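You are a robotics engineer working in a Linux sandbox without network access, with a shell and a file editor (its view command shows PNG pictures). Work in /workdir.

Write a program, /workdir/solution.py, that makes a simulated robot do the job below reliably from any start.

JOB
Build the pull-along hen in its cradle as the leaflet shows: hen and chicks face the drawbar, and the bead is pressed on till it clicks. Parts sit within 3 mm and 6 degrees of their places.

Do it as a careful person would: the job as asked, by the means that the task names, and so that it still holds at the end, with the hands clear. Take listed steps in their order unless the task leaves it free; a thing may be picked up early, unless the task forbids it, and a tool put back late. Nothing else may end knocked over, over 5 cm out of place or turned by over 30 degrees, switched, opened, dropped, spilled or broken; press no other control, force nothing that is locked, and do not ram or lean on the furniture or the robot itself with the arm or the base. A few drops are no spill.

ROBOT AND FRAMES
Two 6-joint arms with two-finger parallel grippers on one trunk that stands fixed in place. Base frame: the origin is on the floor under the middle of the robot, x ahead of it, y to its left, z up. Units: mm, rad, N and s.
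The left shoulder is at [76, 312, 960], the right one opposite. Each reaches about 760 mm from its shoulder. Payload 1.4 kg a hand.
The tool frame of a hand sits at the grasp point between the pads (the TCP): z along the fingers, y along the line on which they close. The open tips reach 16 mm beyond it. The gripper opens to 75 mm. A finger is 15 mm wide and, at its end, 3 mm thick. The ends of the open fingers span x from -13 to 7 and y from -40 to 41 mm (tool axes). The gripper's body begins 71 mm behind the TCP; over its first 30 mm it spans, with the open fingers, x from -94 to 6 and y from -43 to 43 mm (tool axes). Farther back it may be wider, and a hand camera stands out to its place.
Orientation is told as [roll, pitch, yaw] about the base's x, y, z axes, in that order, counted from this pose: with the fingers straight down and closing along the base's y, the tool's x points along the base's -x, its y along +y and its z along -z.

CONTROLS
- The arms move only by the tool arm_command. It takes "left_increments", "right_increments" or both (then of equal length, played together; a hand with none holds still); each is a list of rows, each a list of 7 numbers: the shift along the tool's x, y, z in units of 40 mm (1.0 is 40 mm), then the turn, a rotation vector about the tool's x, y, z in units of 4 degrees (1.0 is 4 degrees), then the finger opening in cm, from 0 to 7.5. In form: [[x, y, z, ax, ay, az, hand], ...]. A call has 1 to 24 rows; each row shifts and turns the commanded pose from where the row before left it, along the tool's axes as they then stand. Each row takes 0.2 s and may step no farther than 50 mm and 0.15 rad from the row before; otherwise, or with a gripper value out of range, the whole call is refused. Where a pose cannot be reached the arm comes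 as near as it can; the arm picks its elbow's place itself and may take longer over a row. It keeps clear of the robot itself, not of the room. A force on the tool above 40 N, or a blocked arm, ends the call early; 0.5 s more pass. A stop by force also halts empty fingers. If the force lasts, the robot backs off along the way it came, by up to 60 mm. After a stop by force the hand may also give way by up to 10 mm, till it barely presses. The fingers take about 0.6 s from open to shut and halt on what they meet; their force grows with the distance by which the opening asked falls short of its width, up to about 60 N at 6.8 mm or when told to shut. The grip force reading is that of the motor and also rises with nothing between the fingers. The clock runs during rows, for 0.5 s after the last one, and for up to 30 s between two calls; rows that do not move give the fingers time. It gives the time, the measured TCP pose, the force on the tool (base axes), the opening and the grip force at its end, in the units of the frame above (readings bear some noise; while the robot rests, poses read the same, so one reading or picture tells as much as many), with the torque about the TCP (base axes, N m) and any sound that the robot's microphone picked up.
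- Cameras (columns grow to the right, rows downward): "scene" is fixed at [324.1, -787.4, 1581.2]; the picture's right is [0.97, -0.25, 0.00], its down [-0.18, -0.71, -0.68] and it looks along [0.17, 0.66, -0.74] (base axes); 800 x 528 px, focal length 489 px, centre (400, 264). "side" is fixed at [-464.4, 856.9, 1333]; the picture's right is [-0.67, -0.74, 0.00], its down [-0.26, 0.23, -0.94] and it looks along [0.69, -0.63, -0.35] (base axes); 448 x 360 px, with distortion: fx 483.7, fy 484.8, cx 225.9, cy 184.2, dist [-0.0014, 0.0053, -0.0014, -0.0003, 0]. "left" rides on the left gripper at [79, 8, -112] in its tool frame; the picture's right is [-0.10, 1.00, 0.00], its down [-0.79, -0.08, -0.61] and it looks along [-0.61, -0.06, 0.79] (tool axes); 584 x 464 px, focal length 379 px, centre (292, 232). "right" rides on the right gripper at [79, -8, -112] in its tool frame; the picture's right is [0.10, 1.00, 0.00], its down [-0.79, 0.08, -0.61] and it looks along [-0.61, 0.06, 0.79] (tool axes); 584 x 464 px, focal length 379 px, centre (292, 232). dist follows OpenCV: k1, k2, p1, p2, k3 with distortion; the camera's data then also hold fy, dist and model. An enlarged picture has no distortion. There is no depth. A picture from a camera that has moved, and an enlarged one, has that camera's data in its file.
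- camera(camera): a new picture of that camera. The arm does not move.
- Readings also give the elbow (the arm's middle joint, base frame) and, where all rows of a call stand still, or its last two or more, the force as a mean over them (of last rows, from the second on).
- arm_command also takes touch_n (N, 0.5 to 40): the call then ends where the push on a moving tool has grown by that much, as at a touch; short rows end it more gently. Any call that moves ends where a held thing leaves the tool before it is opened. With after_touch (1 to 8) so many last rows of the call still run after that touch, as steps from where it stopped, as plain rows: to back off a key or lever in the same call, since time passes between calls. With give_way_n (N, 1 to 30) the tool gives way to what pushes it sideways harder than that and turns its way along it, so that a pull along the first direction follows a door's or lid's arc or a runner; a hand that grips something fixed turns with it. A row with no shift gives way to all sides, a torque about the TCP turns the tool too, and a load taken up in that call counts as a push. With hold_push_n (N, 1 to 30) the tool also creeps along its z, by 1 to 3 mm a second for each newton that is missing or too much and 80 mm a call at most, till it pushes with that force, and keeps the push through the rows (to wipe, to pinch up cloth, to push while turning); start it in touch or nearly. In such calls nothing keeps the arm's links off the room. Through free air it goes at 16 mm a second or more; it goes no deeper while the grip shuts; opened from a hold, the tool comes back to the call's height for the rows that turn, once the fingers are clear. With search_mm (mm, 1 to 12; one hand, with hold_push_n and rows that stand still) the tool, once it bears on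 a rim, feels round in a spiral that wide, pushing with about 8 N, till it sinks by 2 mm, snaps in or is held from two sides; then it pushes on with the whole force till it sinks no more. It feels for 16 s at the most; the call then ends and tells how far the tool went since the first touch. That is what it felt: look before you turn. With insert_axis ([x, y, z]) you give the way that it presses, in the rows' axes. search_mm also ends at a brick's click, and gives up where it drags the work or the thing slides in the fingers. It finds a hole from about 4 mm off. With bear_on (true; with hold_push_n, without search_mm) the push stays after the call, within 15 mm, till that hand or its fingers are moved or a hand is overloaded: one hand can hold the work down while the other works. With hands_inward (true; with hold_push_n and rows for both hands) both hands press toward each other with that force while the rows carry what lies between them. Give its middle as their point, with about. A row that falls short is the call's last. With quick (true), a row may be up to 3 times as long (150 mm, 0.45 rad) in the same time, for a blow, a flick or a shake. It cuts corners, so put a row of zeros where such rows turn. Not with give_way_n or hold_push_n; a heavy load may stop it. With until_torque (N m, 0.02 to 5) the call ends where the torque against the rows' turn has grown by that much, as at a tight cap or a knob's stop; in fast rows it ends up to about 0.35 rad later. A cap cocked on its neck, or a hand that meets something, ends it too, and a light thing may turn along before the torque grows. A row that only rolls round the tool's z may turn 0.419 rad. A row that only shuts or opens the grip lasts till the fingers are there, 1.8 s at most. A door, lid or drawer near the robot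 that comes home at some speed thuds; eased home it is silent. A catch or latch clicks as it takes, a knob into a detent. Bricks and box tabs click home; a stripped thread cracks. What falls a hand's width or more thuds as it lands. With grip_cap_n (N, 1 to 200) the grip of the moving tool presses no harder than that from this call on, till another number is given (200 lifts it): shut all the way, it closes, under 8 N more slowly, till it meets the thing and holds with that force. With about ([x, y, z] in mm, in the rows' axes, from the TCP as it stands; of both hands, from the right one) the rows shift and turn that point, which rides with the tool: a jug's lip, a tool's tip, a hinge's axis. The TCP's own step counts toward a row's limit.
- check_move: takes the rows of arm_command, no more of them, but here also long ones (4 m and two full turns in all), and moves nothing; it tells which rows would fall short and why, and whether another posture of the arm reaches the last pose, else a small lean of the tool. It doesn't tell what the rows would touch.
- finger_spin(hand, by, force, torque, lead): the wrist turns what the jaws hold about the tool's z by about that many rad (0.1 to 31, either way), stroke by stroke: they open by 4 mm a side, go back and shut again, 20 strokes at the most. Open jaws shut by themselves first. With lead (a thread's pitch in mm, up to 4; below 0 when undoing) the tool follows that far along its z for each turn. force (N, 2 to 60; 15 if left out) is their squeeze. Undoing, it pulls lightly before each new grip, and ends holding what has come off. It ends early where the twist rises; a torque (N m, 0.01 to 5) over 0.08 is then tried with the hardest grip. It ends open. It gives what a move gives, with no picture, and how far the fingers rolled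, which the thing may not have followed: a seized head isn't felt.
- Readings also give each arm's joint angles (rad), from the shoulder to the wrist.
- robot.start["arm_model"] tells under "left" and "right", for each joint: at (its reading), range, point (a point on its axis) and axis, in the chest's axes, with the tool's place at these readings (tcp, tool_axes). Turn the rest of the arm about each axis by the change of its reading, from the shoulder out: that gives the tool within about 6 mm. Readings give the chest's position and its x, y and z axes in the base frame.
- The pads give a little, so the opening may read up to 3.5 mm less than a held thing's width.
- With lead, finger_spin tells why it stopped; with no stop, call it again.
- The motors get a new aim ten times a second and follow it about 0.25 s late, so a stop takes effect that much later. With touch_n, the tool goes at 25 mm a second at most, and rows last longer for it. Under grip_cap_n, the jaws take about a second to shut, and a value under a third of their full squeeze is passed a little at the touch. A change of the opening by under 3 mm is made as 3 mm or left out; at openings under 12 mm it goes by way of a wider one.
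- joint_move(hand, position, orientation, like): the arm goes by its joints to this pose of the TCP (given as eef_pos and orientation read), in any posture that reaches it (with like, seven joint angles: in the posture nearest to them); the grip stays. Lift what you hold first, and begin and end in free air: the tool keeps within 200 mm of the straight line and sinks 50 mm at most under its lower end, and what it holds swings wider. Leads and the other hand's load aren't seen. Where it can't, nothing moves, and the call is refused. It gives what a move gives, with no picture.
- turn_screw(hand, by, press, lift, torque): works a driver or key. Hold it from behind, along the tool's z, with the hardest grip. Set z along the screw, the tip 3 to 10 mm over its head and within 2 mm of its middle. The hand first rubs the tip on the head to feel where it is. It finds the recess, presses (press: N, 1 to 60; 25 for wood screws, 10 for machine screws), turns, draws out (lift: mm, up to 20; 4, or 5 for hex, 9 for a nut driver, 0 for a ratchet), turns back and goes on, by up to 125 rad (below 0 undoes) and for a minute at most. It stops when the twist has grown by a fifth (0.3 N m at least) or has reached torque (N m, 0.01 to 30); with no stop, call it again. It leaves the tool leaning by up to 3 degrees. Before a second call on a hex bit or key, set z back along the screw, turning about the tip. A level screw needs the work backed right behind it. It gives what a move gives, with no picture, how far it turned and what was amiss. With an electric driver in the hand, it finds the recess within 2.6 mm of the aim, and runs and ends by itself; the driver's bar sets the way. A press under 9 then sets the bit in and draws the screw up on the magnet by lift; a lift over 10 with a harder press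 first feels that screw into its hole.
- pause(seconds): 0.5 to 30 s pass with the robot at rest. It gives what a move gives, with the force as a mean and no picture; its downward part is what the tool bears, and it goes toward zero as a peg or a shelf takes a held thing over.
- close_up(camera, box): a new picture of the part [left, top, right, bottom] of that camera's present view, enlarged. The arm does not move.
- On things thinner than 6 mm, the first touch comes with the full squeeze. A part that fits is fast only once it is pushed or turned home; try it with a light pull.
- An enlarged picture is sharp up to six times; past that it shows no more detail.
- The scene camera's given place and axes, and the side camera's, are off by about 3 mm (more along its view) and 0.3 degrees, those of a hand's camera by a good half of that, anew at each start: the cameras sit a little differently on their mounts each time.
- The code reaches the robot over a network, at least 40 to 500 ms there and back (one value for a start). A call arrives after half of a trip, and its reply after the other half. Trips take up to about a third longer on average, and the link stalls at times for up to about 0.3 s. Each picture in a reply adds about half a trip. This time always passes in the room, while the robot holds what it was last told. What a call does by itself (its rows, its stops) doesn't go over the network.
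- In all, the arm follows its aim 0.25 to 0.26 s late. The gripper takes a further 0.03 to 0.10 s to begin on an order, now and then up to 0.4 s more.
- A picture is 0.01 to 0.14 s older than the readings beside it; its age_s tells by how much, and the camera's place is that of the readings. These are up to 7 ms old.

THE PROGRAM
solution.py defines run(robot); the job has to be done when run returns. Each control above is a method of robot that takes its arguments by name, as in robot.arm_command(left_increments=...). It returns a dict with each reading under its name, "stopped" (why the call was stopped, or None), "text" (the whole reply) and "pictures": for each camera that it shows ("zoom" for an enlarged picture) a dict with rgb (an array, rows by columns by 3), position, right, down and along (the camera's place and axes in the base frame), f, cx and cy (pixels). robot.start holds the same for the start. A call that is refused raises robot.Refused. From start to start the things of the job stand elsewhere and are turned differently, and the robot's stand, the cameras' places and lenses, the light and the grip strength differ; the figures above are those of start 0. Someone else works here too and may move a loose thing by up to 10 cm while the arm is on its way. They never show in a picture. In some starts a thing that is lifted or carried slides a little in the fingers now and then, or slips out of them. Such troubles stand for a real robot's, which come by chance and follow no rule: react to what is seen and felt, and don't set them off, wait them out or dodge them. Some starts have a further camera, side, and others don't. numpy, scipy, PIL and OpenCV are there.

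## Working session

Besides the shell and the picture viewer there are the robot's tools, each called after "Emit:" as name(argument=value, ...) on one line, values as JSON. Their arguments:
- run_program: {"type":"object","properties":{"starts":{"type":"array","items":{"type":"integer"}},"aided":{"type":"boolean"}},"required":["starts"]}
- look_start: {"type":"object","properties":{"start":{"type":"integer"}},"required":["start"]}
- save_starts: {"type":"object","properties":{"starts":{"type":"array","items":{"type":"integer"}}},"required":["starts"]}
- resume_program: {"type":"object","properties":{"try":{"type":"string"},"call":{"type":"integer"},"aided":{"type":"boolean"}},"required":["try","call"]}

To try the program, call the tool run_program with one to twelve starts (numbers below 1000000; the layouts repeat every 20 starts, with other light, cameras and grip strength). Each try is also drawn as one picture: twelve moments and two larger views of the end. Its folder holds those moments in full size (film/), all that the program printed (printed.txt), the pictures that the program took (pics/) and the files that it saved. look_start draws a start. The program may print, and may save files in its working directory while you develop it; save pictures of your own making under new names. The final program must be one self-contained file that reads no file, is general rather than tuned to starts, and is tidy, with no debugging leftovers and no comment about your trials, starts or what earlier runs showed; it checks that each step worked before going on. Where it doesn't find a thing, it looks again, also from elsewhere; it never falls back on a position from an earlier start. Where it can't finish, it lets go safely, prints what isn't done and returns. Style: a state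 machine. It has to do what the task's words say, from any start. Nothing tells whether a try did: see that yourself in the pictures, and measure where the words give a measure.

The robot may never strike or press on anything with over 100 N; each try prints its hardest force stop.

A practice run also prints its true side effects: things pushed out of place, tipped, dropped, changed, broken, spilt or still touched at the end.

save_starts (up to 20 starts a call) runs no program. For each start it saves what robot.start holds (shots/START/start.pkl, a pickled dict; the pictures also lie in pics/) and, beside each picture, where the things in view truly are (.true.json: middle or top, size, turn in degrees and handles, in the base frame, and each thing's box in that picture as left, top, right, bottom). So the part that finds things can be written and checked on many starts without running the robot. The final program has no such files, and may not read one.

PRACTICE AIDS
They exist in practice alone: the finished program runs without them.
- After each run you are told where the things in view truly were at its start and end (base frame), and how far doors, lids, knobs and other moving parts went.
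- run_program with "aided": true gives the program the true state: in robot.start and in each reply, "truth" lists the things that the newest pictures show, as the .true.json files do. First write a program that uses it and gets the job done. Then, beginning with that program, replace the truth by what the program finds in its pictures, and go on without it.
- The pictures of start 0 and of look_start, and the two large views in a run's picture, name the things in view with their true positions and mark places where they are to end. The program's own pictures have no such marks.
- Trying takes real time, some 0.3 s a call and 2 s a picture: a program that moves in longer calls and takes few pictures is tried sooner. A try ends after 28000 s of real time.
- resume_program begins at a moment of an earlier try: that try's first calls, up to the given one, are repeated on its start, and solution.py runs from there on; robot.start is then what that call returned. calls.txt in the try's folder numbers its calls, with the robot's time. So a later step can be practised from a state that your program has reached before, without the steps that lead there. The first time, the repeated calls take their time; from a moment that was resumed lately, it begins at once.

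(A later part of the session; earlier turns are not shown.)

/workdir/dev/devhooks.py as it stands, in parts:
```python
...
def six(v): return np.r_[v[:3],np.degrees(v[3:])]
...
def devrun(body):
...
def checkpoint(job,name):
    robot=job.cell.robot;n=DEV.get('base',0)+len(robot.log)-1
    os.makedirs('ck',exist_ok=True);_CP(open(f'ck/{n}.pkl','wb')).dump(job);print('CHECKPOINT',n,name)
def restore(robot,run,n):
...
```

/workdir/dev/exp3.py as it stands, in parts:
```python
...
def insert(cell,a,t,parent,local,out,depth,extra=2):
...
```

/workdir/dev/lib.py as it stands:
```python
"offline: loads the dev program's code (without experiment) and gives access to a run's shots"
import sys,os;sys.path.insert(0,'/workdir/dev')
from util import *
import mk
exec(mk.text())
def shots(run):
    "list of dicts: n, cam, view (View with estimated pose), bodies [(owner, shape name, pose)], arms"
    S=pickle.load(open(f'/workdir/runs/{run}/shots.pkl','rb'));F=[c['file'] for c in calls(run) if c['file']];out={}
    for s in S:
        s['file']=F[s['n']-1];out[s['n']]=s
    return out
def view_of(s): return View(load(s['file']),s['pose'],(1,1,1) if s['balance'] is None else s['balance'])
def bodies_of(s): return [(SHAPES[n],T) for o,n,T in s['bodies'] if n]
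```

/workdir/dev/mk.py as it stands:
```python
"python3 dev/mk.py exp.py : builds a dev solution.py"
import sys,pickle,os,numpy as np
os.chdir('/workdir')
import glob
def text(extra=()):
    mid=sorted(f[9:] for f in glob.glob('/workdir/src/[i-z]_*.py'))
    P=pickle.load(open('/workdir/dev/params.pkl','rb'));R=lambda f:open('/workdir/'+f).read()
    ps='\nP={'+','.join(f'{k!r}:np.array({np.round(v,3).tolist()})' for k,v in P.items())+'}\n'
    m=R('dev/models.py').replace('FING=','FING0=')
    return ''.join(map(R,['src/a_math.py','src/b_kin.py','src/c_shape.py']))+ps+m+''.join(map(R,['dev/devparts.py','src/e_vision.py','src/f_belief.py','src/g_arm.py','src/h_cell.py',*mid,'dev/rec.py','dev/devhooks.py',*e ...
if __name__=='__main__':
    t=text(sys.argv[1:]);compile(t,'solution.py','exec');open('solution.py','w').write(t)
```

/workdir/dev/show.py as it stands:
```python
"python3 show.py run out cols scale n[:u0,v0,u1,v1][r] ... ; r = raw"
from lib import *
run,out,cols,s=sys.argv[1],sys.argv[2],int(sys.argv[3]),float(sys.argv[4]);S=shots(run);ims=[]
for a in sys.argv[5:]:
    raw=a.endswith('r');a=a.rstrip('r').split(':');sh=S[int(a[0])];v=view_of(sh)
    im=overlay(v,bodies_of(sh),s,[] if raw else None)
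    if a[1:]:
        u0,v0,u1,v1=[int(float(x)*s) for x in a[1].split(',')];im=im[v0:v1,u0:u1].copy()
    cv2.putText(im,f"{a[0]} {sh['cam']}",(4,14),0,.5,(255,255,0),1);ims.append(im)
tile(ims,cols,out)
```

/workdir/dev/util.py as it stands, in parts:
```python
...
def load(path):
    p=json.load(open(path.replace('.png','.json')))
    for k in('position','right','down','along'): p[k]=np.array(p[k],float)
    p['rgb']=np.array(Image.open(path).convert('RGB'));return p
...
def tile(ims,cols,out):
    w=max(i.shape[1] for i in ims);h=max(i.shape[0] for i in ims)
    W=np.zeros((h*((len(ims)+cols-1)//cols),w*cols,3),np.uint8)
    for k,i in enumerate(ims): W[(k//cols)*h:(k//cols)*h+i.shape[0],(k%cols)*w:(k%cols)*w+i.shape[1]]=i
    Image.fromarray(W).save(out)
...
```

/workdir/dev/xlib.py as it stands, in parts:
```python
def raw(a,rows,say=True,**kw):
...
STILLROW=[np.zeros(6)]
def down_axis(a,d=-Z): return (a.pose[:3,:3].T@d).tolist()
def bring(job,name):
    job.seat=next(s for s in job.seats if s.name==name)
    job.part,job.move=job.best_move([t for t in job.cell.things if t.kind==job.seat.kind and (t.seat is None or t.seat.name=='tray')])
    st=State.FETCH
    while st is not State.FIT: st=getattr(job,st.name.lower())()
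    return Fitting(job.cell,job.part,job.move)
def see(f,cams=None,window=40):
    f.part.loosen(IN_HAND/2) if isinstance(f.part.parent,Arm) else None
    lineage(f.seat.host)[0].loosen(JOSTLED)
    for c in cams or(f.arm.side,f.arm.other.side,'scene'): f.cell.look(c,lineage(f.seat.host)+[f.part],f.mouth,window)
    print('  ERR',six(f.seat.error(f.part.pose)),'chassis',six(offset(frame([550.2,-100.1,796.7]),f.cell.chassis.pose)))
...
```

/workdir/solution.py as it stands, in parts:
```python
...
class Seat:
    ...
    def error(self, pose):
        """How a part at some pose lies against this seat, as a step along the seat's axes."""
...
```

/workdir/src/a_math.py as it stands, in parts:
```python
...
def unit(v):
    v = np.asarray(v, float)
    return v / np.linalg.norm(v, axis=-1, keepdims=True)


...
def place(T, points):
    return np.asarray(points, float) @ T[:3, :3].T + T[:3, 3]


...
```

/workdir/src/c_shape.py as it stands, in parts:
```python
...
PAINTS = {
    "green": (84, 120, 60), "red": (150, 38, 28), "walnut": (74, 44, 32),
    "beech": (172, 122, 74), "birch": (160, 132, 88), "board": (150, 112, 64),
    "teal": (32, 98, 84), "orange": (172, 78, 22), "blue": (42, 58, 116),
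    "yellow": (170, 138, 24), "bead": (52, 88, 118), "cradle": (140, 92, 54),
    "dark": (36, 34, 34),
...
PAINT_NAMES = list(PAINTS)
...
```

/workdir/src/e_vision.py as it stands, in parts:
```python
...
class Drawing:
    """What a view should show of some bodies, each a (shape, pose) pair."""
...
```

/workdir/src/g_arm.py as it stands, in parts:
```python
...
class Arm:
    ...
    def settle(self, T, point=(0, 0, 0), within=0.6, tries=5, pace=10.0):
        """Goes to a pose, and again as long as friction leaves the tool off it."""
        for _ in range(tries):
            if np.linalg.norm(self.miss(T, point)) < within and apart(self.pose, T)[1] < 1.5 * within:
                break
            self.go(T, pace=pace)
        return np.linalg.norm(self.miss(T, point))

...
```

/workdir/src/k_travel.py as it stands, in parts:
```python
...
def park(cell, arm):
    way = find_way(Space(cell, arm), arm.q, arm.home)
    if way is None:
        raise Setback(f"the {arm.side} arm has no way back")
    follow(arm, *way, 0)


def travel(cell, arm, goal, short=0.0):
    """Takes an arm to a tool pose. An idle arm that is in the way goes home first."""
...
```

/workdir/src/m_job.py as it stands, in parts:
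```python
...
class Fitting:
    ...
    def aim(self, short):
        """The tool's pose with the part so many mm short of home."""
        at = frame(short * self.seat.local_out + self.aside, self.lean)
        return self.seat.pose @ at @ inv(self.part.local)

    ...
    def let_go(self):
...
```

Emit:
resume_program(try="015_start3", call=43)

```text
start 3: the program ran to its end; ended at 92 s after 24 calls; force stops 0; side effects: none; picture: runs/016_start3/film.png
truly, at the start (base frame, mm): red wheel middle [578.0, 312.0, 773.0], turned -109.0 degrees; walnut linchpin middle [515.0, 360.0, 763.0], turned -109.0 degrees; red wheel middle [547.0, 224.0, 773.0], turned -109.0 degrees; walnut linchpin middle [499.0, 315.0, 763.0], turned -109.0 degrees; red wheel middle [644.0, 290.0, 773.0], turned -109.0 degrees; walnut linchpin middle [484.0, 270.0, 763.0], turned -109.0 degrees; red wheel middle [613.0, 201.0, 773.0], turned -109.0 degrees; walnut linchpin middle [468.0, 224.0, 763.0], turned -109.0 degrees; walnut drawbar middle [371.0, 292.0, 745.0], turned -59.0 degrees; wooden hen middle [683.0, -490.0, 816.0], turned -105.0 degrees; walnut wing middle [539.0, -449.0, 764.0], turned -105.0 degrees; walnut wing middle [520.0, -523.0, 764.0], turned -105.0 degrees; red comb middle [555.0, -385.0, 768.0], turned -105.0 degrees; teal tail feather middle [629.0, -399.0, 786.0], turned -105.0 degrees; orange tail feather middle [611.0, -469.0, 784.0], turned -105.0 degrees; blue tail feather middle [592.0, -541.0, 776.0], turned -105.0 degrees
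truly, at the end (base frame, mm): red wheel middle [578.0, 312.0, 773.0], turned -109.0 degrees; walnut linchpin middle [488.0, 8.0, 791.0], turned -113.0 degrees; red wheel middle [547.0, 224.0, 773.0], turned -109.0 degrees; walnut linchpin middle [499.0, 315.0, 763.0], turned -109.0 degrees; red wheel middle [644.0, 290.0, 773.0], turned -109.0 degrees; walnut linchpin middle [484.0, 270.0, 763.0], turned -109.0 degrees; red wheel middle [613.0, 201.0, 773.0], turned -109.0 degrees; walnut linchpin middle [468.0, 224.0, 763.0], turned -109.0 degrees; walnut drawbar middle [371.0, 292.0, 745.0], turned -59.0 degrees; wooden hen middle [683.0, -490.0, 816.0], turned -105.0 degrees; walnut wing middle [539.0, -449.0, 764.0], turned -105.0 degrees; walnut wing middle [520.0, -523.0, 764.0], turned -105.0 degrees; red comb middle [555.0, -385.0, 768.0], turned -105.0 degrees; teal tail feather middle [629.0, -399.0, 786.0], turned -105.0 degrees; orange tail feather middle [611.0, -469.0, 784.0], turned -105.0 degrees; blue tail feather middle [592.0, -541.0, 776.0], turned -105.0 degrees
```

```bash
cd /workdir && grep -v '^    #' runs/016_start3/log.txt | cut -c1-420
```

```text
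  ERR [ 0.05 -0.26 22.25 -0.12  0.04  0.  ] chassis [-0.12 -0.43 -0.19  0.03  0.19 -0.01]
  RAW left {'hold_push_n': 3} dt 3.2 moved [-0.86  0.44 -7.21] F [-1.7  2.5  4.9] stopped None []
  ERR [-0.65 -0.08 15.56 -0.03  0.04  0.  ] chassis [-0.23 -0.3  -0.52 -0.01  0.18 -0.06]
  RAW left {'hold_push_n': 5} dt 2.9 moved [ 0.19 -0.09 -0.8 ] F [-1.2  0.9  7.2] stopped None []
  ERR [-0.19 -0.2  14.93 -0.07 -0.12  0.  ] chassis [-0.2  -0.22 -0.83  0.02  0.24  0.02]
  RAW left {'hold_push_n': 8} dt 2.8 moved [ 0.26  0.25 -2.19] F [ 2.3 -1.   8.9] stopped None []
  ERR [ 0.32 -0.2  12.96 -0.03 -0.31  0.  ] chassis [-0.13  0.01 -1.02 -0.02  0.26  0.08]
  RAW left {'hold_push_n': 12} dt 2.9 moved [-0.24  0.17 -3.09] F [-1.8 -0.7 14. ] stopped None []
  ERR [ 0.52 -0.22 10.78 -0.13 -0.26  0.  ] chassis [-0.36 -0.03 -1.71 -0.07  0.31  0.02]
  RAW left {'hold_push_n': 16} dt 2.9 moved [ 0.56  0.18 -4.61] F [-2.4  1.2 15.7] stopped None []
  ERR [ 1.29 -0.29  6.56 -0.11  0.76  0.  ] chassis [-0.39  0.14 -2.12 -0.05  0.37  0.09]
  RAW left {'hold_push_n': 20} dt 2.9 moved [  0.23   0.54 -10.33] F [-3.3  2.8 19.7] stopped None []
  ERR [ 1.87 -0.28 -2.54 -0.09  2.23  0.  ] chassis [-0.32  0.41 -2.8  -0.02  0.38  0.11]
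  ERR [-0.78 -0.29 -0.84 -0.21  3.05  0.  ] chassis [ 0.16 -0.39 -0.2   0.11  0.04  0.19]
  ERR [-0.84 -0.3  -0.97 -0.22  3.27  0.  ] chassis [-0.07 -0.21  0.22  0.07  0.03  0.17]
```

```bash
cd /workdir && python3 dev/brief.py 011_start2 'FIT c784' 620; echo; python3 dev/brief.py 011_start2 'FIT c944' 900
cat > dev/exp7.py <<'E'
def ramp(job,name,forces,top=.7):
    print('#####',name);f=job.fitting=bring(job,name);a=f.arm;cell=job.cell;a.heard=''
    travel(cell,a,f.aim(f.seat.depth+6));see(f,(a.side,'scene'))
    a.settle(f.aim(f.seat.depth+3),place(f.part.local,f.tip),within=.6,tries=3);see(f,(a.side,'scene'))
    a.settle(f.aim(f.seat.depth+2),place(f.part.local,f.tip),within=.6,tries=3);print('  before',six(f.seat.error(f.part.pose)))
    checkpoint(job,name+' hover')
    for n in forces:
        if n=='s':
            if f.short<f.seat.depth-4: continue
            raw(a,STILLROW*3,hold_push_n=8,search_mm=3,insert_axis=down_axis(a,-f.seat.out))
        else: raw(a,STILLROW*10,hold_push_n=n,insert_axis=down_axis(a,-f.seat.out))
        see(f,(a.side,))
        if f.short<top: break
    f.let_go();see(f,(a.side,'scene'));checkpoint(job,name+' done')
def body(robot):
    job=restore(robot,'013_start3',12)
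    ramp(job,'drawbar',(3,6,'s',10))
    ramp(job,'bead',(3,6,'s',10,14,18,22,26,30),-5)
    park(job.cell,job.cell.arms['left'])
    ramp(job,'hen',(3,6,'s',10,15,20,25))
    ramp(job,'blue feather',(3,6,'s',10,15,20,25))
    ramp(job,'first chick',(3,6,'s',10,15,20,25))
run=devrun(body)
E
dev/b exp7
```

```text
FIT c784 p240  obs 0.7 !#242l:chassis  E[11 -5.4 34 6.4 2.0 -3.4]  E[0.8 -1.5 21 -0.1 0.1 -0.1]  ent [0.9 0 2.4]  E[1.4 -1.6 14 0 0.4 0.3]  E[0.2 -0.7 20 0 0.3 0]  ent [0.2 -0.1 2.5]  E[0.3 -0.8 14 0.2 0 0]  E[0.5 0.8 21 0 0.1 -0.1]  ent [-0.1 0.8 2.2]  E[0.8 0.1 13 0 0.1 0.1] in [-0.4 0.4 2.5] in [-0.8 0.9 2.9]  E[0 0.3 2.0 -0.3 0.4 -0.1]  E[0.9 0.3 0.2 -0.3 -0.7 0] 
CHECK c847 p258  E[0 0.1 0.4 0 0.9 -0.6] 
 -> right wing right cost 28 grip w 10 dir [0 0.1 -1.0] 
FETCH c849 p260  gap 9.4 width 10 moved [0.1 -0.4 0.6 -0.2 -0.1 -0.2]  in hand [-0.4 0 0.4 0.8 -1.3 0.3] 9.4 
 -> right wing left cost 26 grip w 10 di

FIT c944 p281  obs 0.8  E[2.8 -10 36 5.5 2.6 -1.2]  E[2.9 -1.7 18 -3.0 -3.0 0.6]  E[0.9 0.1 20 0.2 -0.9 0]  ent [1.7 1.1 3.1]  E[1.1 0.9 13 0.7 -0.5 0.7]  E[-0.3 -0.5 19 0.3 -0.1 0.5]  ent [1.2 1.2 3.2]  E[2.3 0.3 13 0.5 -7.5 0.8]  E[-0.9 -0.3 19 -0.5 0.9 -0.1]  ent [1.2 0.9 3.8]  E[0.9 0.7 13 0.3 -0.4 0]  E[-0.8 -0.2 22 -0.1 0.2 -0.1]  ent [2.9 1.5 3.5]  E[1.5 0.9 13 0.9 -1.1 0.1]  E[-0.4 0.9 20 0.1 0.1 -0.3]  ent [3.2 1.9 3.6]  E[2.1 2.4 13 0.8 -1.2 0.3]  E[-0.6 -0.6 19 0.2 0.5 -0.2]  ent [2.9 1.9 3.7]  E[2.6 -0.1 13 0.5 -0.8 0] FIT: the blue does not go in 
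RECOVER c1034 p309 
 -> blue feather right cost 0.5 put blue feather  
FIT c1034 p309  obs 0.8  E[2.4 0.9 20 3.2 9.1 -2.0]  E[0.4 -0.2 17 -0.3 -0.6 0.7]  ent [2.9 1.4 4.7]  E[1.7 0.9 15 -0.2 -1.2 -0.6] !#316r:blue  E[0.3 -0.2 18 0 0.2 -0.3]  ent [2.3 1.3 4.5]  E[0.8 1.1 15 1.6 0 0.6]  E[1.3 0.3 19 -0.5 -0.1 -0.2]  ent [2.7 0.9 4.6]
```

Emit:
resume_program(try="013_start3", call=12)

```text
start 3: the program ran to its end; ended at 198 s after 123 calls; force stops 0; side effects: none; picture: runs/017_start3/film.png
truly, at the start (base frame, mm): red wheel middle [578.0, 312.0, 773.0], turned -109.0 degrees; walnut linchpin middle [515.0, 360.0, 763.0], turned -109.0 degrees; red wheel middle [547.0, 224.0, 773.0], turned -109.0 degrees; walnut linchpin middle [499.0, 315.0, 763.0], turned -109.0 degrees; red wheel middle [644.0, 290.0, 773.0], turned -109.0 degrees; walnut linchpin middle [484.0, 270.0, 763.0], turned -109.0 degrees; red wheel middle [613.0, 201.0, 773.0], turned -109.0 degrees; walnut linchpin middle [468.0, 224.0, 763.0], turned -109.0 degrees; walnut drawbar middle [371.0, 292.0, 745.0], turned -59.0 degrees; wooden hen middle [683.0, -490.0, 816.0], turned -105.0 degrees; walnut wing middle [539.0, -449.0, 764.0], turned -105.0 degrees; walnut wing middle [520.0, -523.0, 764.0], turned -105.0 degrees; red comb middle [555.0, -385.0, 768.0], turned -105.0 degrees; teal tail feather middle [629.0, -399.0, 786.0], turned -105.0 degrees; orange tail feather middle [611.0, -469.0, 784.0], turned -105.0 degrees; blue tail feather middle [592.0, -541.0, 776.0], turned -105.0 degrees
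truly, at the end (base frame, mm): red wheel middle [578.0, 312.0, 773.0], turned -109.0 degrees; walnut linchpin middle [515.0, 360.0, 763.0], turned -109.0 degrees; red wheel middle [547.0, 224.0, 773.0], turned -109.0 degrees; walnut linchpin middle [499.0, 315.0, 763.0], turned -109.0 degrees; red wheel middle [644.0, 290.0, 773.0], turned -109.0 degrees; walnut linchpin middle [484.0, 270.0, 763.0], turned -109.0 degrees; red wheel middle [613.0, 201.0, 773.0], turned -109.0 degrees; walnut linchpin middle [468.0, 224.0, 763.0], turned -109.0 degrees; walnut drawbar middle [550.0, 74.0, 802.0], turned -89.0 degrees; wooden hen middle [551.0, -27.0, 850.0], turned -90.0 degrees; walnut wing middle [539.0, -449.0, 764.0], turned -105.0 degrees; walnut wing middle [520.0, -523.0, 764.0], turned -105.0 degrees; red comb middle [555.0, -385.0, 768.0], turned -105.0 degrees; teal tail feather middle [629.0, -399.0, 786.0], turned -105.0 degrees; orange tail feather middle [611.0, -469.0, 784.0], turned -105.0 degrees; blue tail feather middle [592.0, -541.0, 776.0], turned -105.0 degrees
name.lower())()
                                  ~~~~~~~~~~~~~~~~~~~~~~~~~~~~^^
  File "solution.py", line 2096, in g
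    print(f'== {name} [{self.seat.name if self.seat else ""}] call {len(self.cell.robot.log)} pic {DEV["n"]} cpu {t:.0f}');r=f(self)
                                                                                                                             ~^^^^^^
  File "solution.py", line 1894, in fetch
    sight()
    ~~~~~^^
  File "solution.py", line 1887, in sight
    raise Setback(f"the {part.kind} is not where it was")
<run_path>.Setback: the blue is not where it was
```

```bash
cd /workdir && cat > dev/l <<'E'
#!/bin/sh
grep -v -E '^    #|^== ' /workdir/runs/$1*/log.txt | sed -E "s/ +/ /g; s/\[ /[/g; s/ \]/]/g; s/stopped None \[\]//; s/'hold_push_n': //; s/([0-9]\.[0-9])[0-9]+/\1/g; s/-?0\.0?([] ])/0\1/g" | cut -c1-${2:-260}
E
chmod +x dev/l; dev/l 017
```

```text
##### drawbar
 settled 0.8
 gap 24.1 width 25.2 moved [0 0.8 -0.2 0 0 0.1]
 in hand [-0.1 -0.2 0.2 -0.8 0.2 0.4] 24.1
 -> drawbar left cost 0.8 put drawbar [0 0 0 0 0 0]
 ERR [2.3 1.7 28.4 0.2 0.1 0.5] chassis [-0.1 -0.2 0 0 0.1 0]
 ERR [0 0.2 20 0.9 -0.4 0] chassis [0 -0.1 0.1 0 0.1 0]
 before [-0.2 0 21.8 0 0.2 0.1]
CHECKPOINT 38 drawbar hover
 RAW left {3} dt 2.9 moved [-1.5 -2.5 -23.0] F [5.3 0.8 4.9] 
 ERR [0 -0.8 1.1 -2.1 0.1 0] chassis [-0.3 -1.0 -0.3 -0.1 0.1 0.1]
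 RAW left {6} dt 3.1 moved [-0.3 0 -1.2] F [-7.4 4.1 8.4] 
 ERR [0 -0.7 1.2 -2.5 -0.1 0] chassis [-0.9 -1.3 -1.0 -0.1 0.3 0]
 RAW left {10} dt 2.9 moved [0 -0.4 -1.4] F [-5.3 5.7 11.] 
 ERR [0.2 -0.8 1.1 -3.2 -0.7 0] chassis [-0.8 -1.9 -2.0 0 0.3 0]
 ERR [0.4 0.2 -0.7 0 -1.2 0] chassis [0.1 -1. -0.6 0.2 0.4 0]
CHECKPOINT 48 drawbar done
##### bead
 settled 0.3
 gap 21.3 width 23.0 moved [-0.1 0 0 0 0 0]
 in hand [0 0 0 0 0 0] 21.3
 -> bead left cost 0.3 put bead [0 0 0 0 0 0]
 ERR [1.2 1.3 16.4 -0.6 -0.9 0] chassis [0 -1.6 -0.3 0.5 1.4 0.2]
 ERR [2.6 -1.5 18.4 -0.2 -0.7 0] chassis [0 -1.6 0 0.5 1.9 0.3]
 before [-1.6 0.9 10.7 0.1 0.3 0]
CHECKPOINT 74 bead hover
 RAW left {3} dt 2.6 moved [-0.6 0.7 -2.5] F [3.8 -3. 5.] 
 ERR [-2.5 1.0 8.3 0.2 0 0] chassis [0.1 -1.3 0 0.4 2.2 0.3]
 RAW left {6} dt 3.0 moved [0.1 -0.1 -0.9] F [-3.8 1.9 6.4] 
 ERR [-2.2 0.6 7.9 0.1 -0.7 0] chassis [0.1 -1.2 -0.4 0.4 2.7 0.3]
 RAW left {8, 'search_mm': 3} dt 7.7 moved [2.0 -2.4 -7.4] F [2.2 -0.9 3.] stopped stopped in row 3 (left hand): it sank and bears again, or is held from two sides; the commanded pose is now the measured one ['the left tool went since the first touch: [3.3, 0.
 ERR [1.4 -0.3 -1.1 -0.8 -0.5 0] chassis [-0.1 -2.3 -0.3 1.0 2.9 0.7]
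 RAW left {10} dt 3.1 moved [-0.2 0.2 -2.1] F [2.6 -1.6 10.7] 
 ERR [2.1 -0.6 -2.0 -1.0 -1.3 0] chassis [-0.4 -2.0 -1.1 1.0 3.3 0.8]
 RAW left {14} dt 3.0 moved [-0.4 0.2 -1.6] F [-1.6 1.4 15.7] stopped None ['heard: snap']
 ERR [2.1 -0.8 -3.1 -1.0 -1.5 0] chassis [-0.6 -1.7 -1.7 1.0 3.5 0.9]
 RAW left {18} dt 3.0 moved [0 0.2 -0.9] F [-1.8 0.5 18.8] 
 ERR [2.5 -1.1 -3.5 -1.1 -2.0 0] chassis [-0.9 -1.3 -2.3 1.0 3.7 0.9]
 RAW left {22} dt 3.1 moved [0.1 0 -1.1] F [-5.1 2.6 22.5] 
 ERR [3.0 -1.4 -4.1 -1.2 -2.2 0] chassis [-1.0 -1.0 -2.7 1.1 3.8 0.9]
 RAW left {26} dt 3.1 moved [0.7 -0.1 -3.6] F [-6.7 3.4 27.3] 
 ERR [4.6 -2.2 -6.8 -1.5 -2.9 0] chassis [-1.2 -0.7 -3.5 1.1 4.1 1.0]
 ERR [0 0 0 0 0 0] chassis [4.0 -0.9 -1.8 0.5 0 1.5]
CHECKPOINT 94 bead done
##### hen
 settled 0.6
 gap 32.1 width 33.0 moved [-2.8 0.1 -0.7 0 -0.2 0]
 in hand [-0.5 -0.1 -0.7 0.1 0 0.1] 32.1
 -> hen right cost 0.4 put hen [0 0 0 0 0 0]
 ERR [-2.7 -6.4 24.5 0.1 0.4 1.2] chassis [0.6 -0.6 -0.6 0 0.2 0]
 ERR [1.9 -0.1 19.5 0.5 0.1 -0.5] chassis [0.4 -0.4 -0.2 -0.1 0.1 0]
 before [0 -0.2 17.9 -0.2 0 -0.2]
CHECKPOINT 122 hen hover
 RAW right {3} dt 2.7 moved [0.3 0.2 -19.0] F [-3.9 0.1 8.1] 
 ERR [0.8 0.7 0.2 0 -2.1 0] chassis [0.4 -0.5 -0.5 -0.1 0.4 0]
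 ERR [-0.1 0.5 0.6 0.2 -0.6 0.1] chassis [0.7 -0.4 0 -0.3 0.2 -0.1]
CHECKPOINT 128 hen done
##### blue feather
Traceback (most recent call last):
 File "solution.py", line 2029, in run
 try: body(robot)
 ~~~~^^^^^^^
 File "solution.py", line 2147, in body
 ramp(job,'blue feather',(3,6,'s',10,15,20,25))
 ~~~~^^^^^^^^^^^^^^^^^^^^^^^^^^^^^^^^^^^^^^^^^^
 File "solution.py", line 2128, in ramp
 print('#####',name);f=job.fitting=bring(job,name);a=f.arm;cell=job.cell;a.heard=''
 ~~~~~^^^^^^^^^^
 File "solution.py", line 2119, in bring
 while st is not State.FIT: st=getattr(job,st.name.lower())()
 ~~~~~~~~~~~~~~~~~~~~~~~~~~~~^^
 File "solution.py", line 2096, in g
 print(f'== {name} [{self.seat.name if self.seat else ""}] call {len(self.cell.robot.log)} pic {DEV["n"]} cpu {t:.0f}');r=f(self)
 ~^^^^^^
 File "solution.py", line 1894, in fetch
 sight()
 ~~~~~^^
 File "solution.py", line 1887, in sight
 raise Setback(f"the {part.kind} is not where it was")
<run_path>.Setback: the blue is not where it was
```

```bash
cd /workdir && grep -n -E '^    #' runs/017_start3/log.txt | sed -E 's/ +/ /g; s/\[ /[/g' | awk 'NR>24 && NR<44' | cut -c1-110;  grep -n -E '^    #' runs/017_start3/log.txt | sed -E 's/ +/ /g; s/\[ /[/g' | tail -9 | cut -c1-110; cd dev; python3 -c "
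from lib import *
print([(n,s['cam'],s['tag'][:12]) for n,s in shots('017_start3').items()])"
```

```text
42: #12 scene chassis exp 350 cnt 240 sup 0.67 d [-0.14 -0.21 0.24 -0.44 -0.8 0.02] sd [0.39 0.46 0.89] wide
43: #12 scene bar exp 88 cnt 58 sup 0.63 d [-0.05 -0.97 0.67 -0.18 0.28 -0.01] sd [0.39 0.43 0.89] 
44: #12 scene bar exp 88 cnt 50 sup 0.59 d [0.25 -1.43 0.07 0.11 0.16 0.13] sd [0.42 0.47 0.95] wide
49: #13 left bead exp 30 cnt 27 sup 0.84 d [1.12 4.44 -0.83 0.08 0.03 -0.08] sd [0.7 0.27 0.69] 
50: #13 left bead exp 30 cnt 29 sup 0.88 d [0.7 4.72 -0.35 0.02 0.02 0.08] sd [0.96 0.31 0.95] wide
51: #14 left bead exp 34 cnt 24 sup 0.69 d [-0.13 0.63 -0.83 0.06 0.07 0.52] sd [0.78 0.4 0.64] 
52: #14 left bead exp 34 cnt 26 sup 0.74 d [-0.94 1.09 -0.28 0.01 0.01 1.12] sd [1.08 0.55 0.86] wide
55: #15 left bead exp 29 cnt 12 sup 0.44 d [-0.44 0.51 -1.54 -1.4 -2.99 -0.24] sd [1.11 0.81 0.84] 
56: #15 left bead exp 29 cnt 10 sup 0.34 d [-5.23 2.69 -0.05 0.05 0.53 -0.36] sd [2.61 1.48 1.18] wide
60: #16 left chassis exp 258 cnt 244 sup 0.92 d [0.23 -1.07 1.07 0.17 1.13 0.08] sd [0.27 0.07 0.23] 
61: #16 left bead exp 66 cnt 23 sup 0.34 d [-0.15 0.42 -0.56 -0.53 -0.19 -0.08] sd [0.69 0.49 0.58] 
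62: #16 left bead exp 66 cnt 25 sup 0.36 d [-0.57 0.8 -0.18 -0.25 -0.36 0.06] sd [0.97 0.61 0.77] wide
63: #17 scene chassis exp 181 cnt 156 sup 0.89 d [-0.28 -0.36 0.27 0.19 0.03 0.17] sd [0.44 0.47 0.85] 
64: #17 scene bead exp 25 cnt 21 sup 0.88 d [-0.01 0.1 -0.07 -0.18 0.1 -0. ] sd [0.67 0.68 1.28] 
65: #17 scene bead exp 25 cnt 22 sup 0.88 d [-0.03 0.15 -0.02 -0.1 0.08 -0.03] sd [0.76 0.77 1.39] wide
67: #18 left chassis exp 262 cnt 235 sup 0.91 d [-0.36 0.22 0.17 -0.04 0.63 0.09] sd [0.24 0.08 0.23] 
68: #18 left bead exp 69 cnt 25 sup 0.38 d [0.08 -0.21 -0.78 -1.15 -0.69 -0.11] sd [0.65 0.45 0.55] 
69: #18 left bead exp 69 cnt 21 sup 0.32 d [-0.69 0.63 -0.01 -0.04 -0.13 -0.16] sd [1. 0.63 0.79] wide
70: #19 scene chassis exp 184 cnt 170 sup 0.88 d [0.13 -0.09 0.14 0.02 -0.02 -0.04] sd [0.44 0.46 0.82] 
158: #38 right hen exp 189 cnt 150 sup 0.97 d [-0.81 0.33 1.19 0.14 -1.82 0.03] sd [0.2 0.05 0.12] 
159: #39 scene chassis exp 559 cnt 426 sup 0.78 d [-0.09 -0.64 0.25 -0.34 -0.08 -0.22] sd [0.22 0.26 0.52] 
160: #39 scene chassis exp 559 cnt 426 sup 0.81 d [-2.89 1.14 3.99 -0.51 1.4 -0.92] sd [0.36 0.41 0.86] wide
161: #39 scene hen exp 215 cnt 216 sup 0.92 d [0.63 0.5 -0.42 0.13 1.41 -0.09] sd [0.26 0.31 0.58] 
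166: #40 right tray2 exp 351 cnt 317 sup 0.94 d [1.18 1.07 -1.94 -0.29 0.05 -0.06] sd [0.25 0.14 0.18] 
167: #40 right blue exp 43 cnt 33 sup 0.92 d [0.2 -0.38 0.22 2.64 0.73 0.59] sd [0.66 0.38 0.5 ] 
168: #41 right tray2 exp 621 cnt 591 sup 0.96 d [0.89 -2.86 0.84 0.08 0.06 -0.15] sd [0.13 0.09 0.13] 
169: #41 right blue exp 45 cnt 28 sup 0.61 d [0.1 0.01 -0.1 0.33 0.29 0.18] sd [0.64 0.34 0.46] 
170: #41 right blue exp 45 cnt 29 sup 0.64 d [0.3 0.28 0.44 1.35 0.95 0.99] sd [1.97 0.73 0.78] wide
[(1, 'left', 'fetch drawba'), (2, 'left', 'fetch drawba'), (3, 'left', 'fetch drawba'), (4, 'left', 'route drawba'), (5, 'scene', 'route drawba'), (6, 'left', 'route drawba'), (7, 'scene', 'route drawba'), (8, 'left', 'route drawba'), (9, 'left', 'route drawba'), (10, 'left', 'route drawba'), (11, 'left', 'route drawba'), (12, 'scene', 'route drawba'), (13, 'left', 'fetch bead'), (14, 'left', 'fetch bead'), (15, 'left', 'fetch bead'), (16, 'left', 'route bead'), (17, 'scene', 'route bead'), (18, 'left', 'route bead'), (19, 'scene', 'route bead'), (20, 'left', 'route bead'), (21, 'left', 'route bead'), (22, 'left', 'route bead'), (23, 'left', 'route bead'), (24, 'left', 'route bead'), (25, 'left', 'route bead'), (26, 'left', 'route bead'), (27, 'left', 'route bead'), (28, 'left', 'route bead'), (29, 'scene', 'route bead'), (30, 'right', 'fetch hen'), (31, 'right', 'fetch hen'), (32, 'right', 'fetch hen'), (33, 'right', 'route hen'), (34, 'scene', 'route hen'), (35, 'right', 'route hen'), (36, 'scene', 'route hen'), (37, 'right', 'route hen'), (38, 'right', 'route hen'), (39, 'scene', 'route hen'), (40, 'right', 'fetch blue f'), (41, 'right', 'fetch blue f')]
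```

```bash
cd /workdir/dev && python3 show.py 017_start3 /tmp/a.png 3 1 18 19 23 28 39 41
```

```text
(no output)
```

View /tmp/a.png

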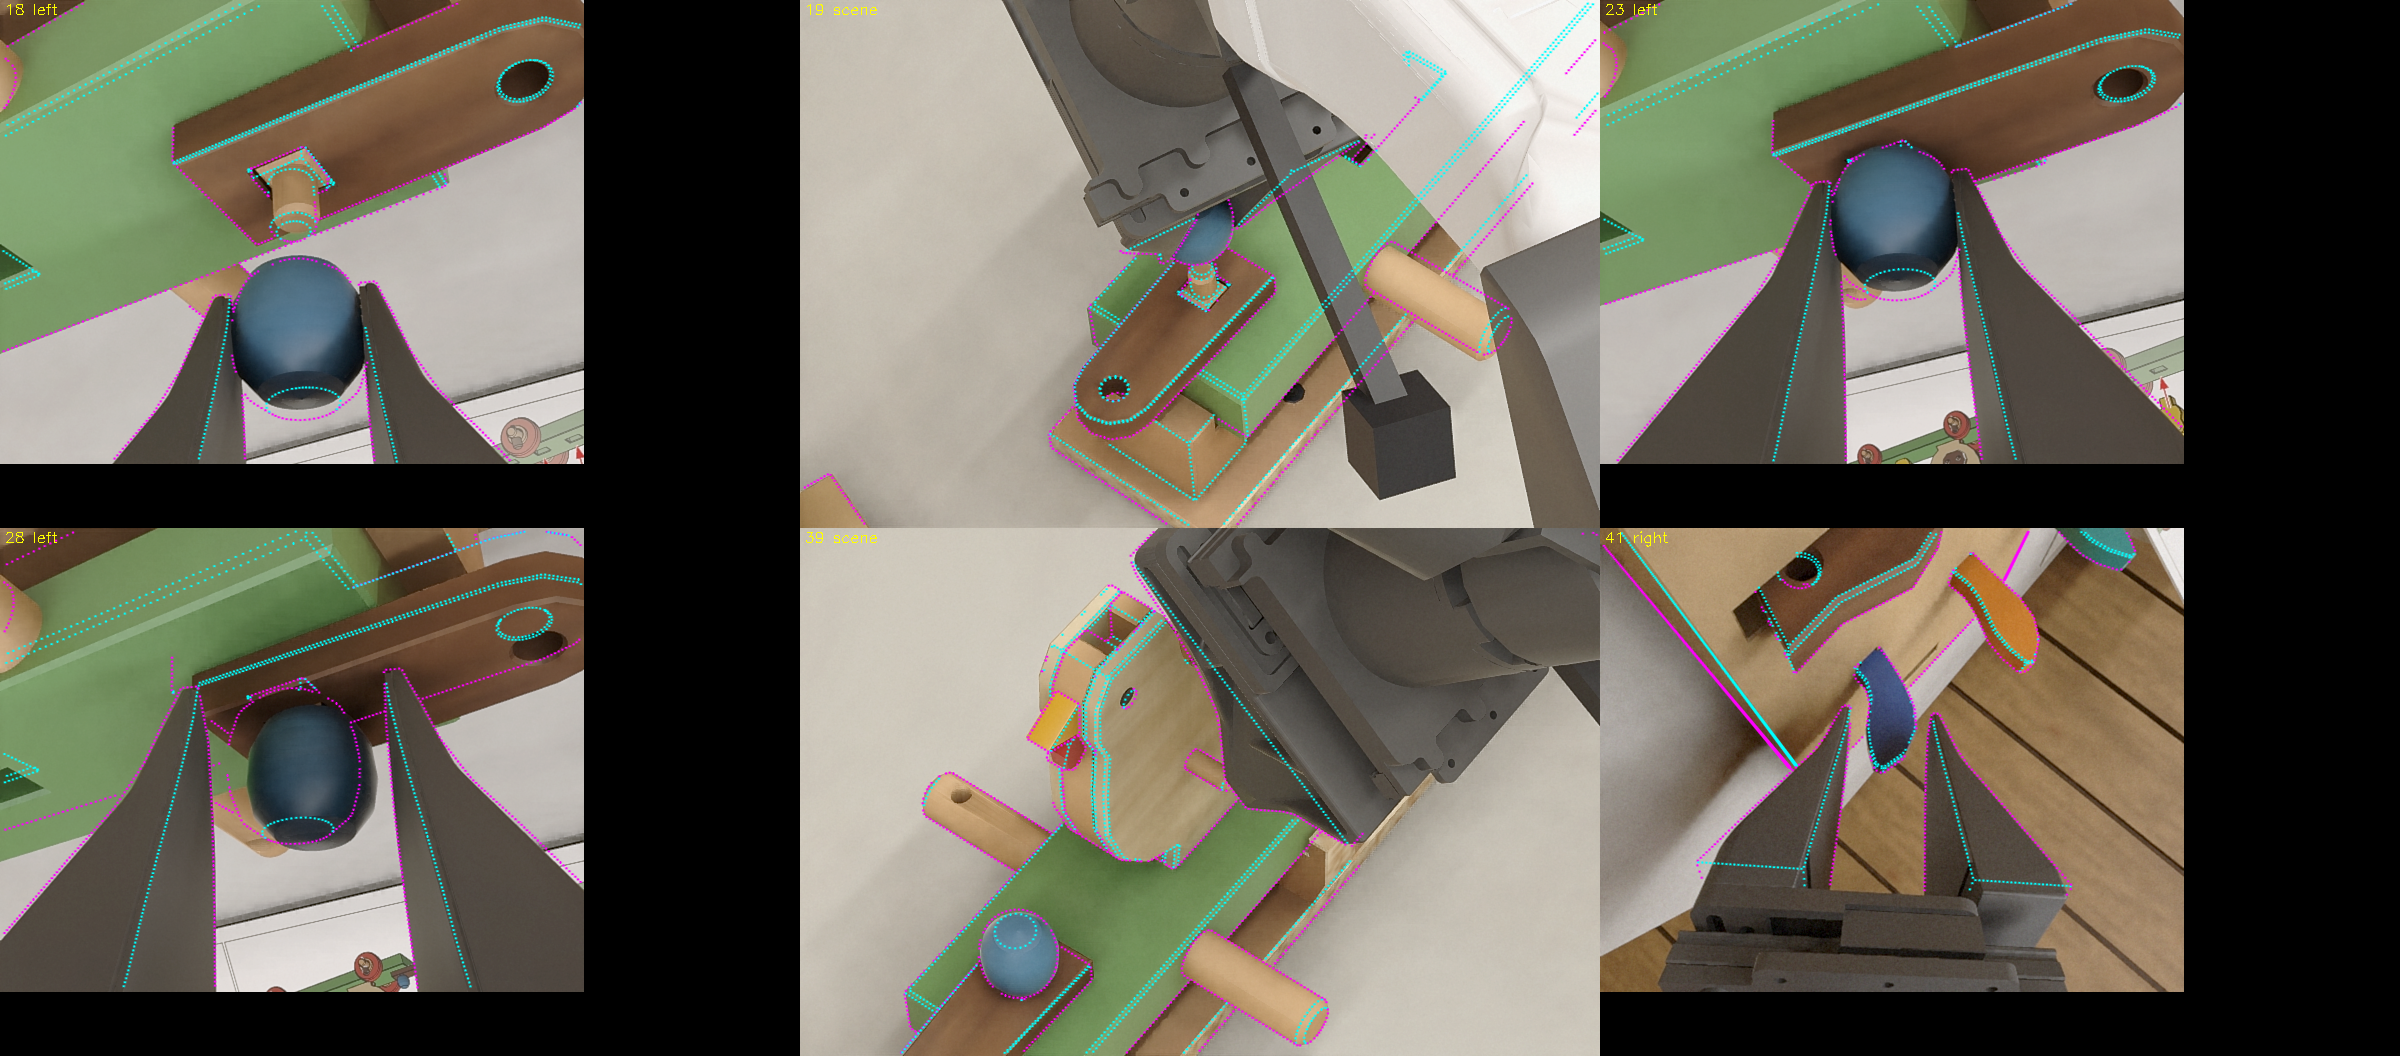

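```bash
cd /workdir/dev && python3 show.py 011_start2 /tmp/a.png 3 2 285:130,100,430,340 287:130,100,430,340r 289:130,100,430,340 311:130,100,430,340 311:130,100,430,340r 284:140,90,440,330
```

```text
(no output)
```

View /tmp/a.png

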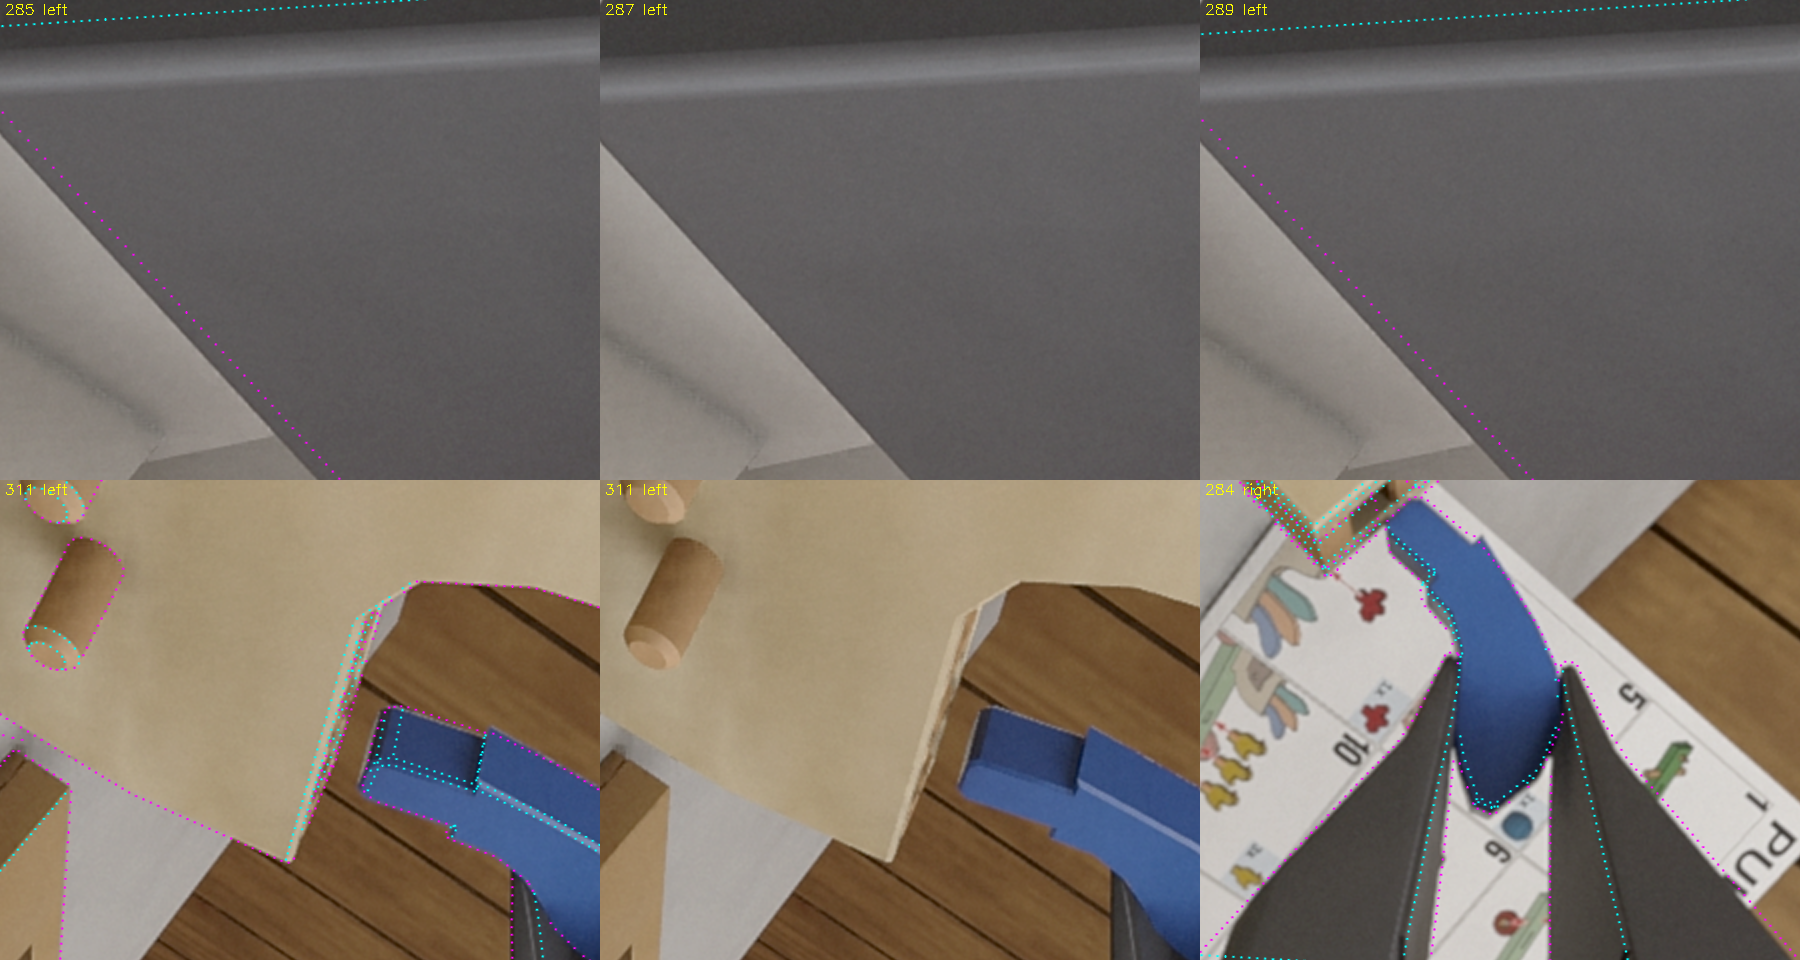

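```bash
cd /workdir/dev && cat > paints.py <<'E'
from lib import *
rng=np.random.default_rng(0);D={}
for run,step in(('011_start2',3),('011_start0',4),('017_start3',1),('010_start2',1),('010_start3',1),('010_start0',1)):
    if not os.path.exists(f'/workdir/runs/{run}/shots.pkl'): continue
    for n,s in list(shots(run).items())[::step]:
        v=view_of(s);B=bodies_of(s);d=Drawing(v,B);pm=d.paints[d.face];sm=cv2.blur(v.rgb,(2,2))
        rays=unit(np.stack([*np.meshgrid(d.across,d.down),np.ones(pm.shape)],-1));cosv=np.abs((rays*d.planes[d.face][...,:3]).sum(-1))
        for p in np.unique(pm):
            if p<0: continue
            m=cv2.erode((pm==p).astype(np.uint8),np.ones((9,9),np.uint8));yy,xx=np.nonzero(m)
            if len(yy)>20: k=rng.choice(len(yy),40);D.setdefault(PAINT_NAMES[p],[]).append(np.c_[sm[yy[k],xx[k]],cosv[yy[k],xx[k]],np.full(40,int(run[-1]))])
D={k:np.vstack(v) for k,v in D.items()};pickle.dump(D,open('/tmp/paints.pkl','wb'))
E
python3 paints.py; python3 - <<'E'
import sys;sys.path.insert(0,'/workdir/dev')
from lib import *
D=pickle.load(open('/tmp/paints.pkl','rb'));ims=[]
for k,v in D.items():
    c=v[:,:3];br=c.mean(1);ch=np.stack([c[:,0]-c[:,1],(c[:,0]+c[:,1]-2*c[:,2])*.58],-1)/(c.sum(1)[:,None]+1);p=np.array(PAINTS[k],float);aim=np.array([p[0]-p[1],(p[0]+p[1]-2*p[2])*.58])/p.sum();s=np.linalg.norm(aim)
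    al=ch@aim/s;ac=(ch[:,0]*aim[1]-ch[:,1]*aim[0])/s
    im=np.full((300,300,3),255,np.uint8)
    for y0,sc in((200,300),(260,250)): cv2.line(im,(0,y0),(300,y0),(150,150,150),1)
    cv2.line(im,(0,int(200-300*s)),(300,int(200-300*s)),(0,0,255),1)
    for b,a1,a2,cv in zip(br,al,ac,v[:,3]):
        col=(255,0,0) if cv<.3 else(0,0,0)
        for y in(200-300*a1,260-250*a2):
            if 0<=y<300: im[int(y),int(b*1.3)%300]=col
    cv2.putText(im,f'{k} {len(v)}',(150,14),0,.45,(0,100,0),1);ims.append(im)
tile(ims,7,'/tmp/a.png')
E
```

```text
(no output)
```

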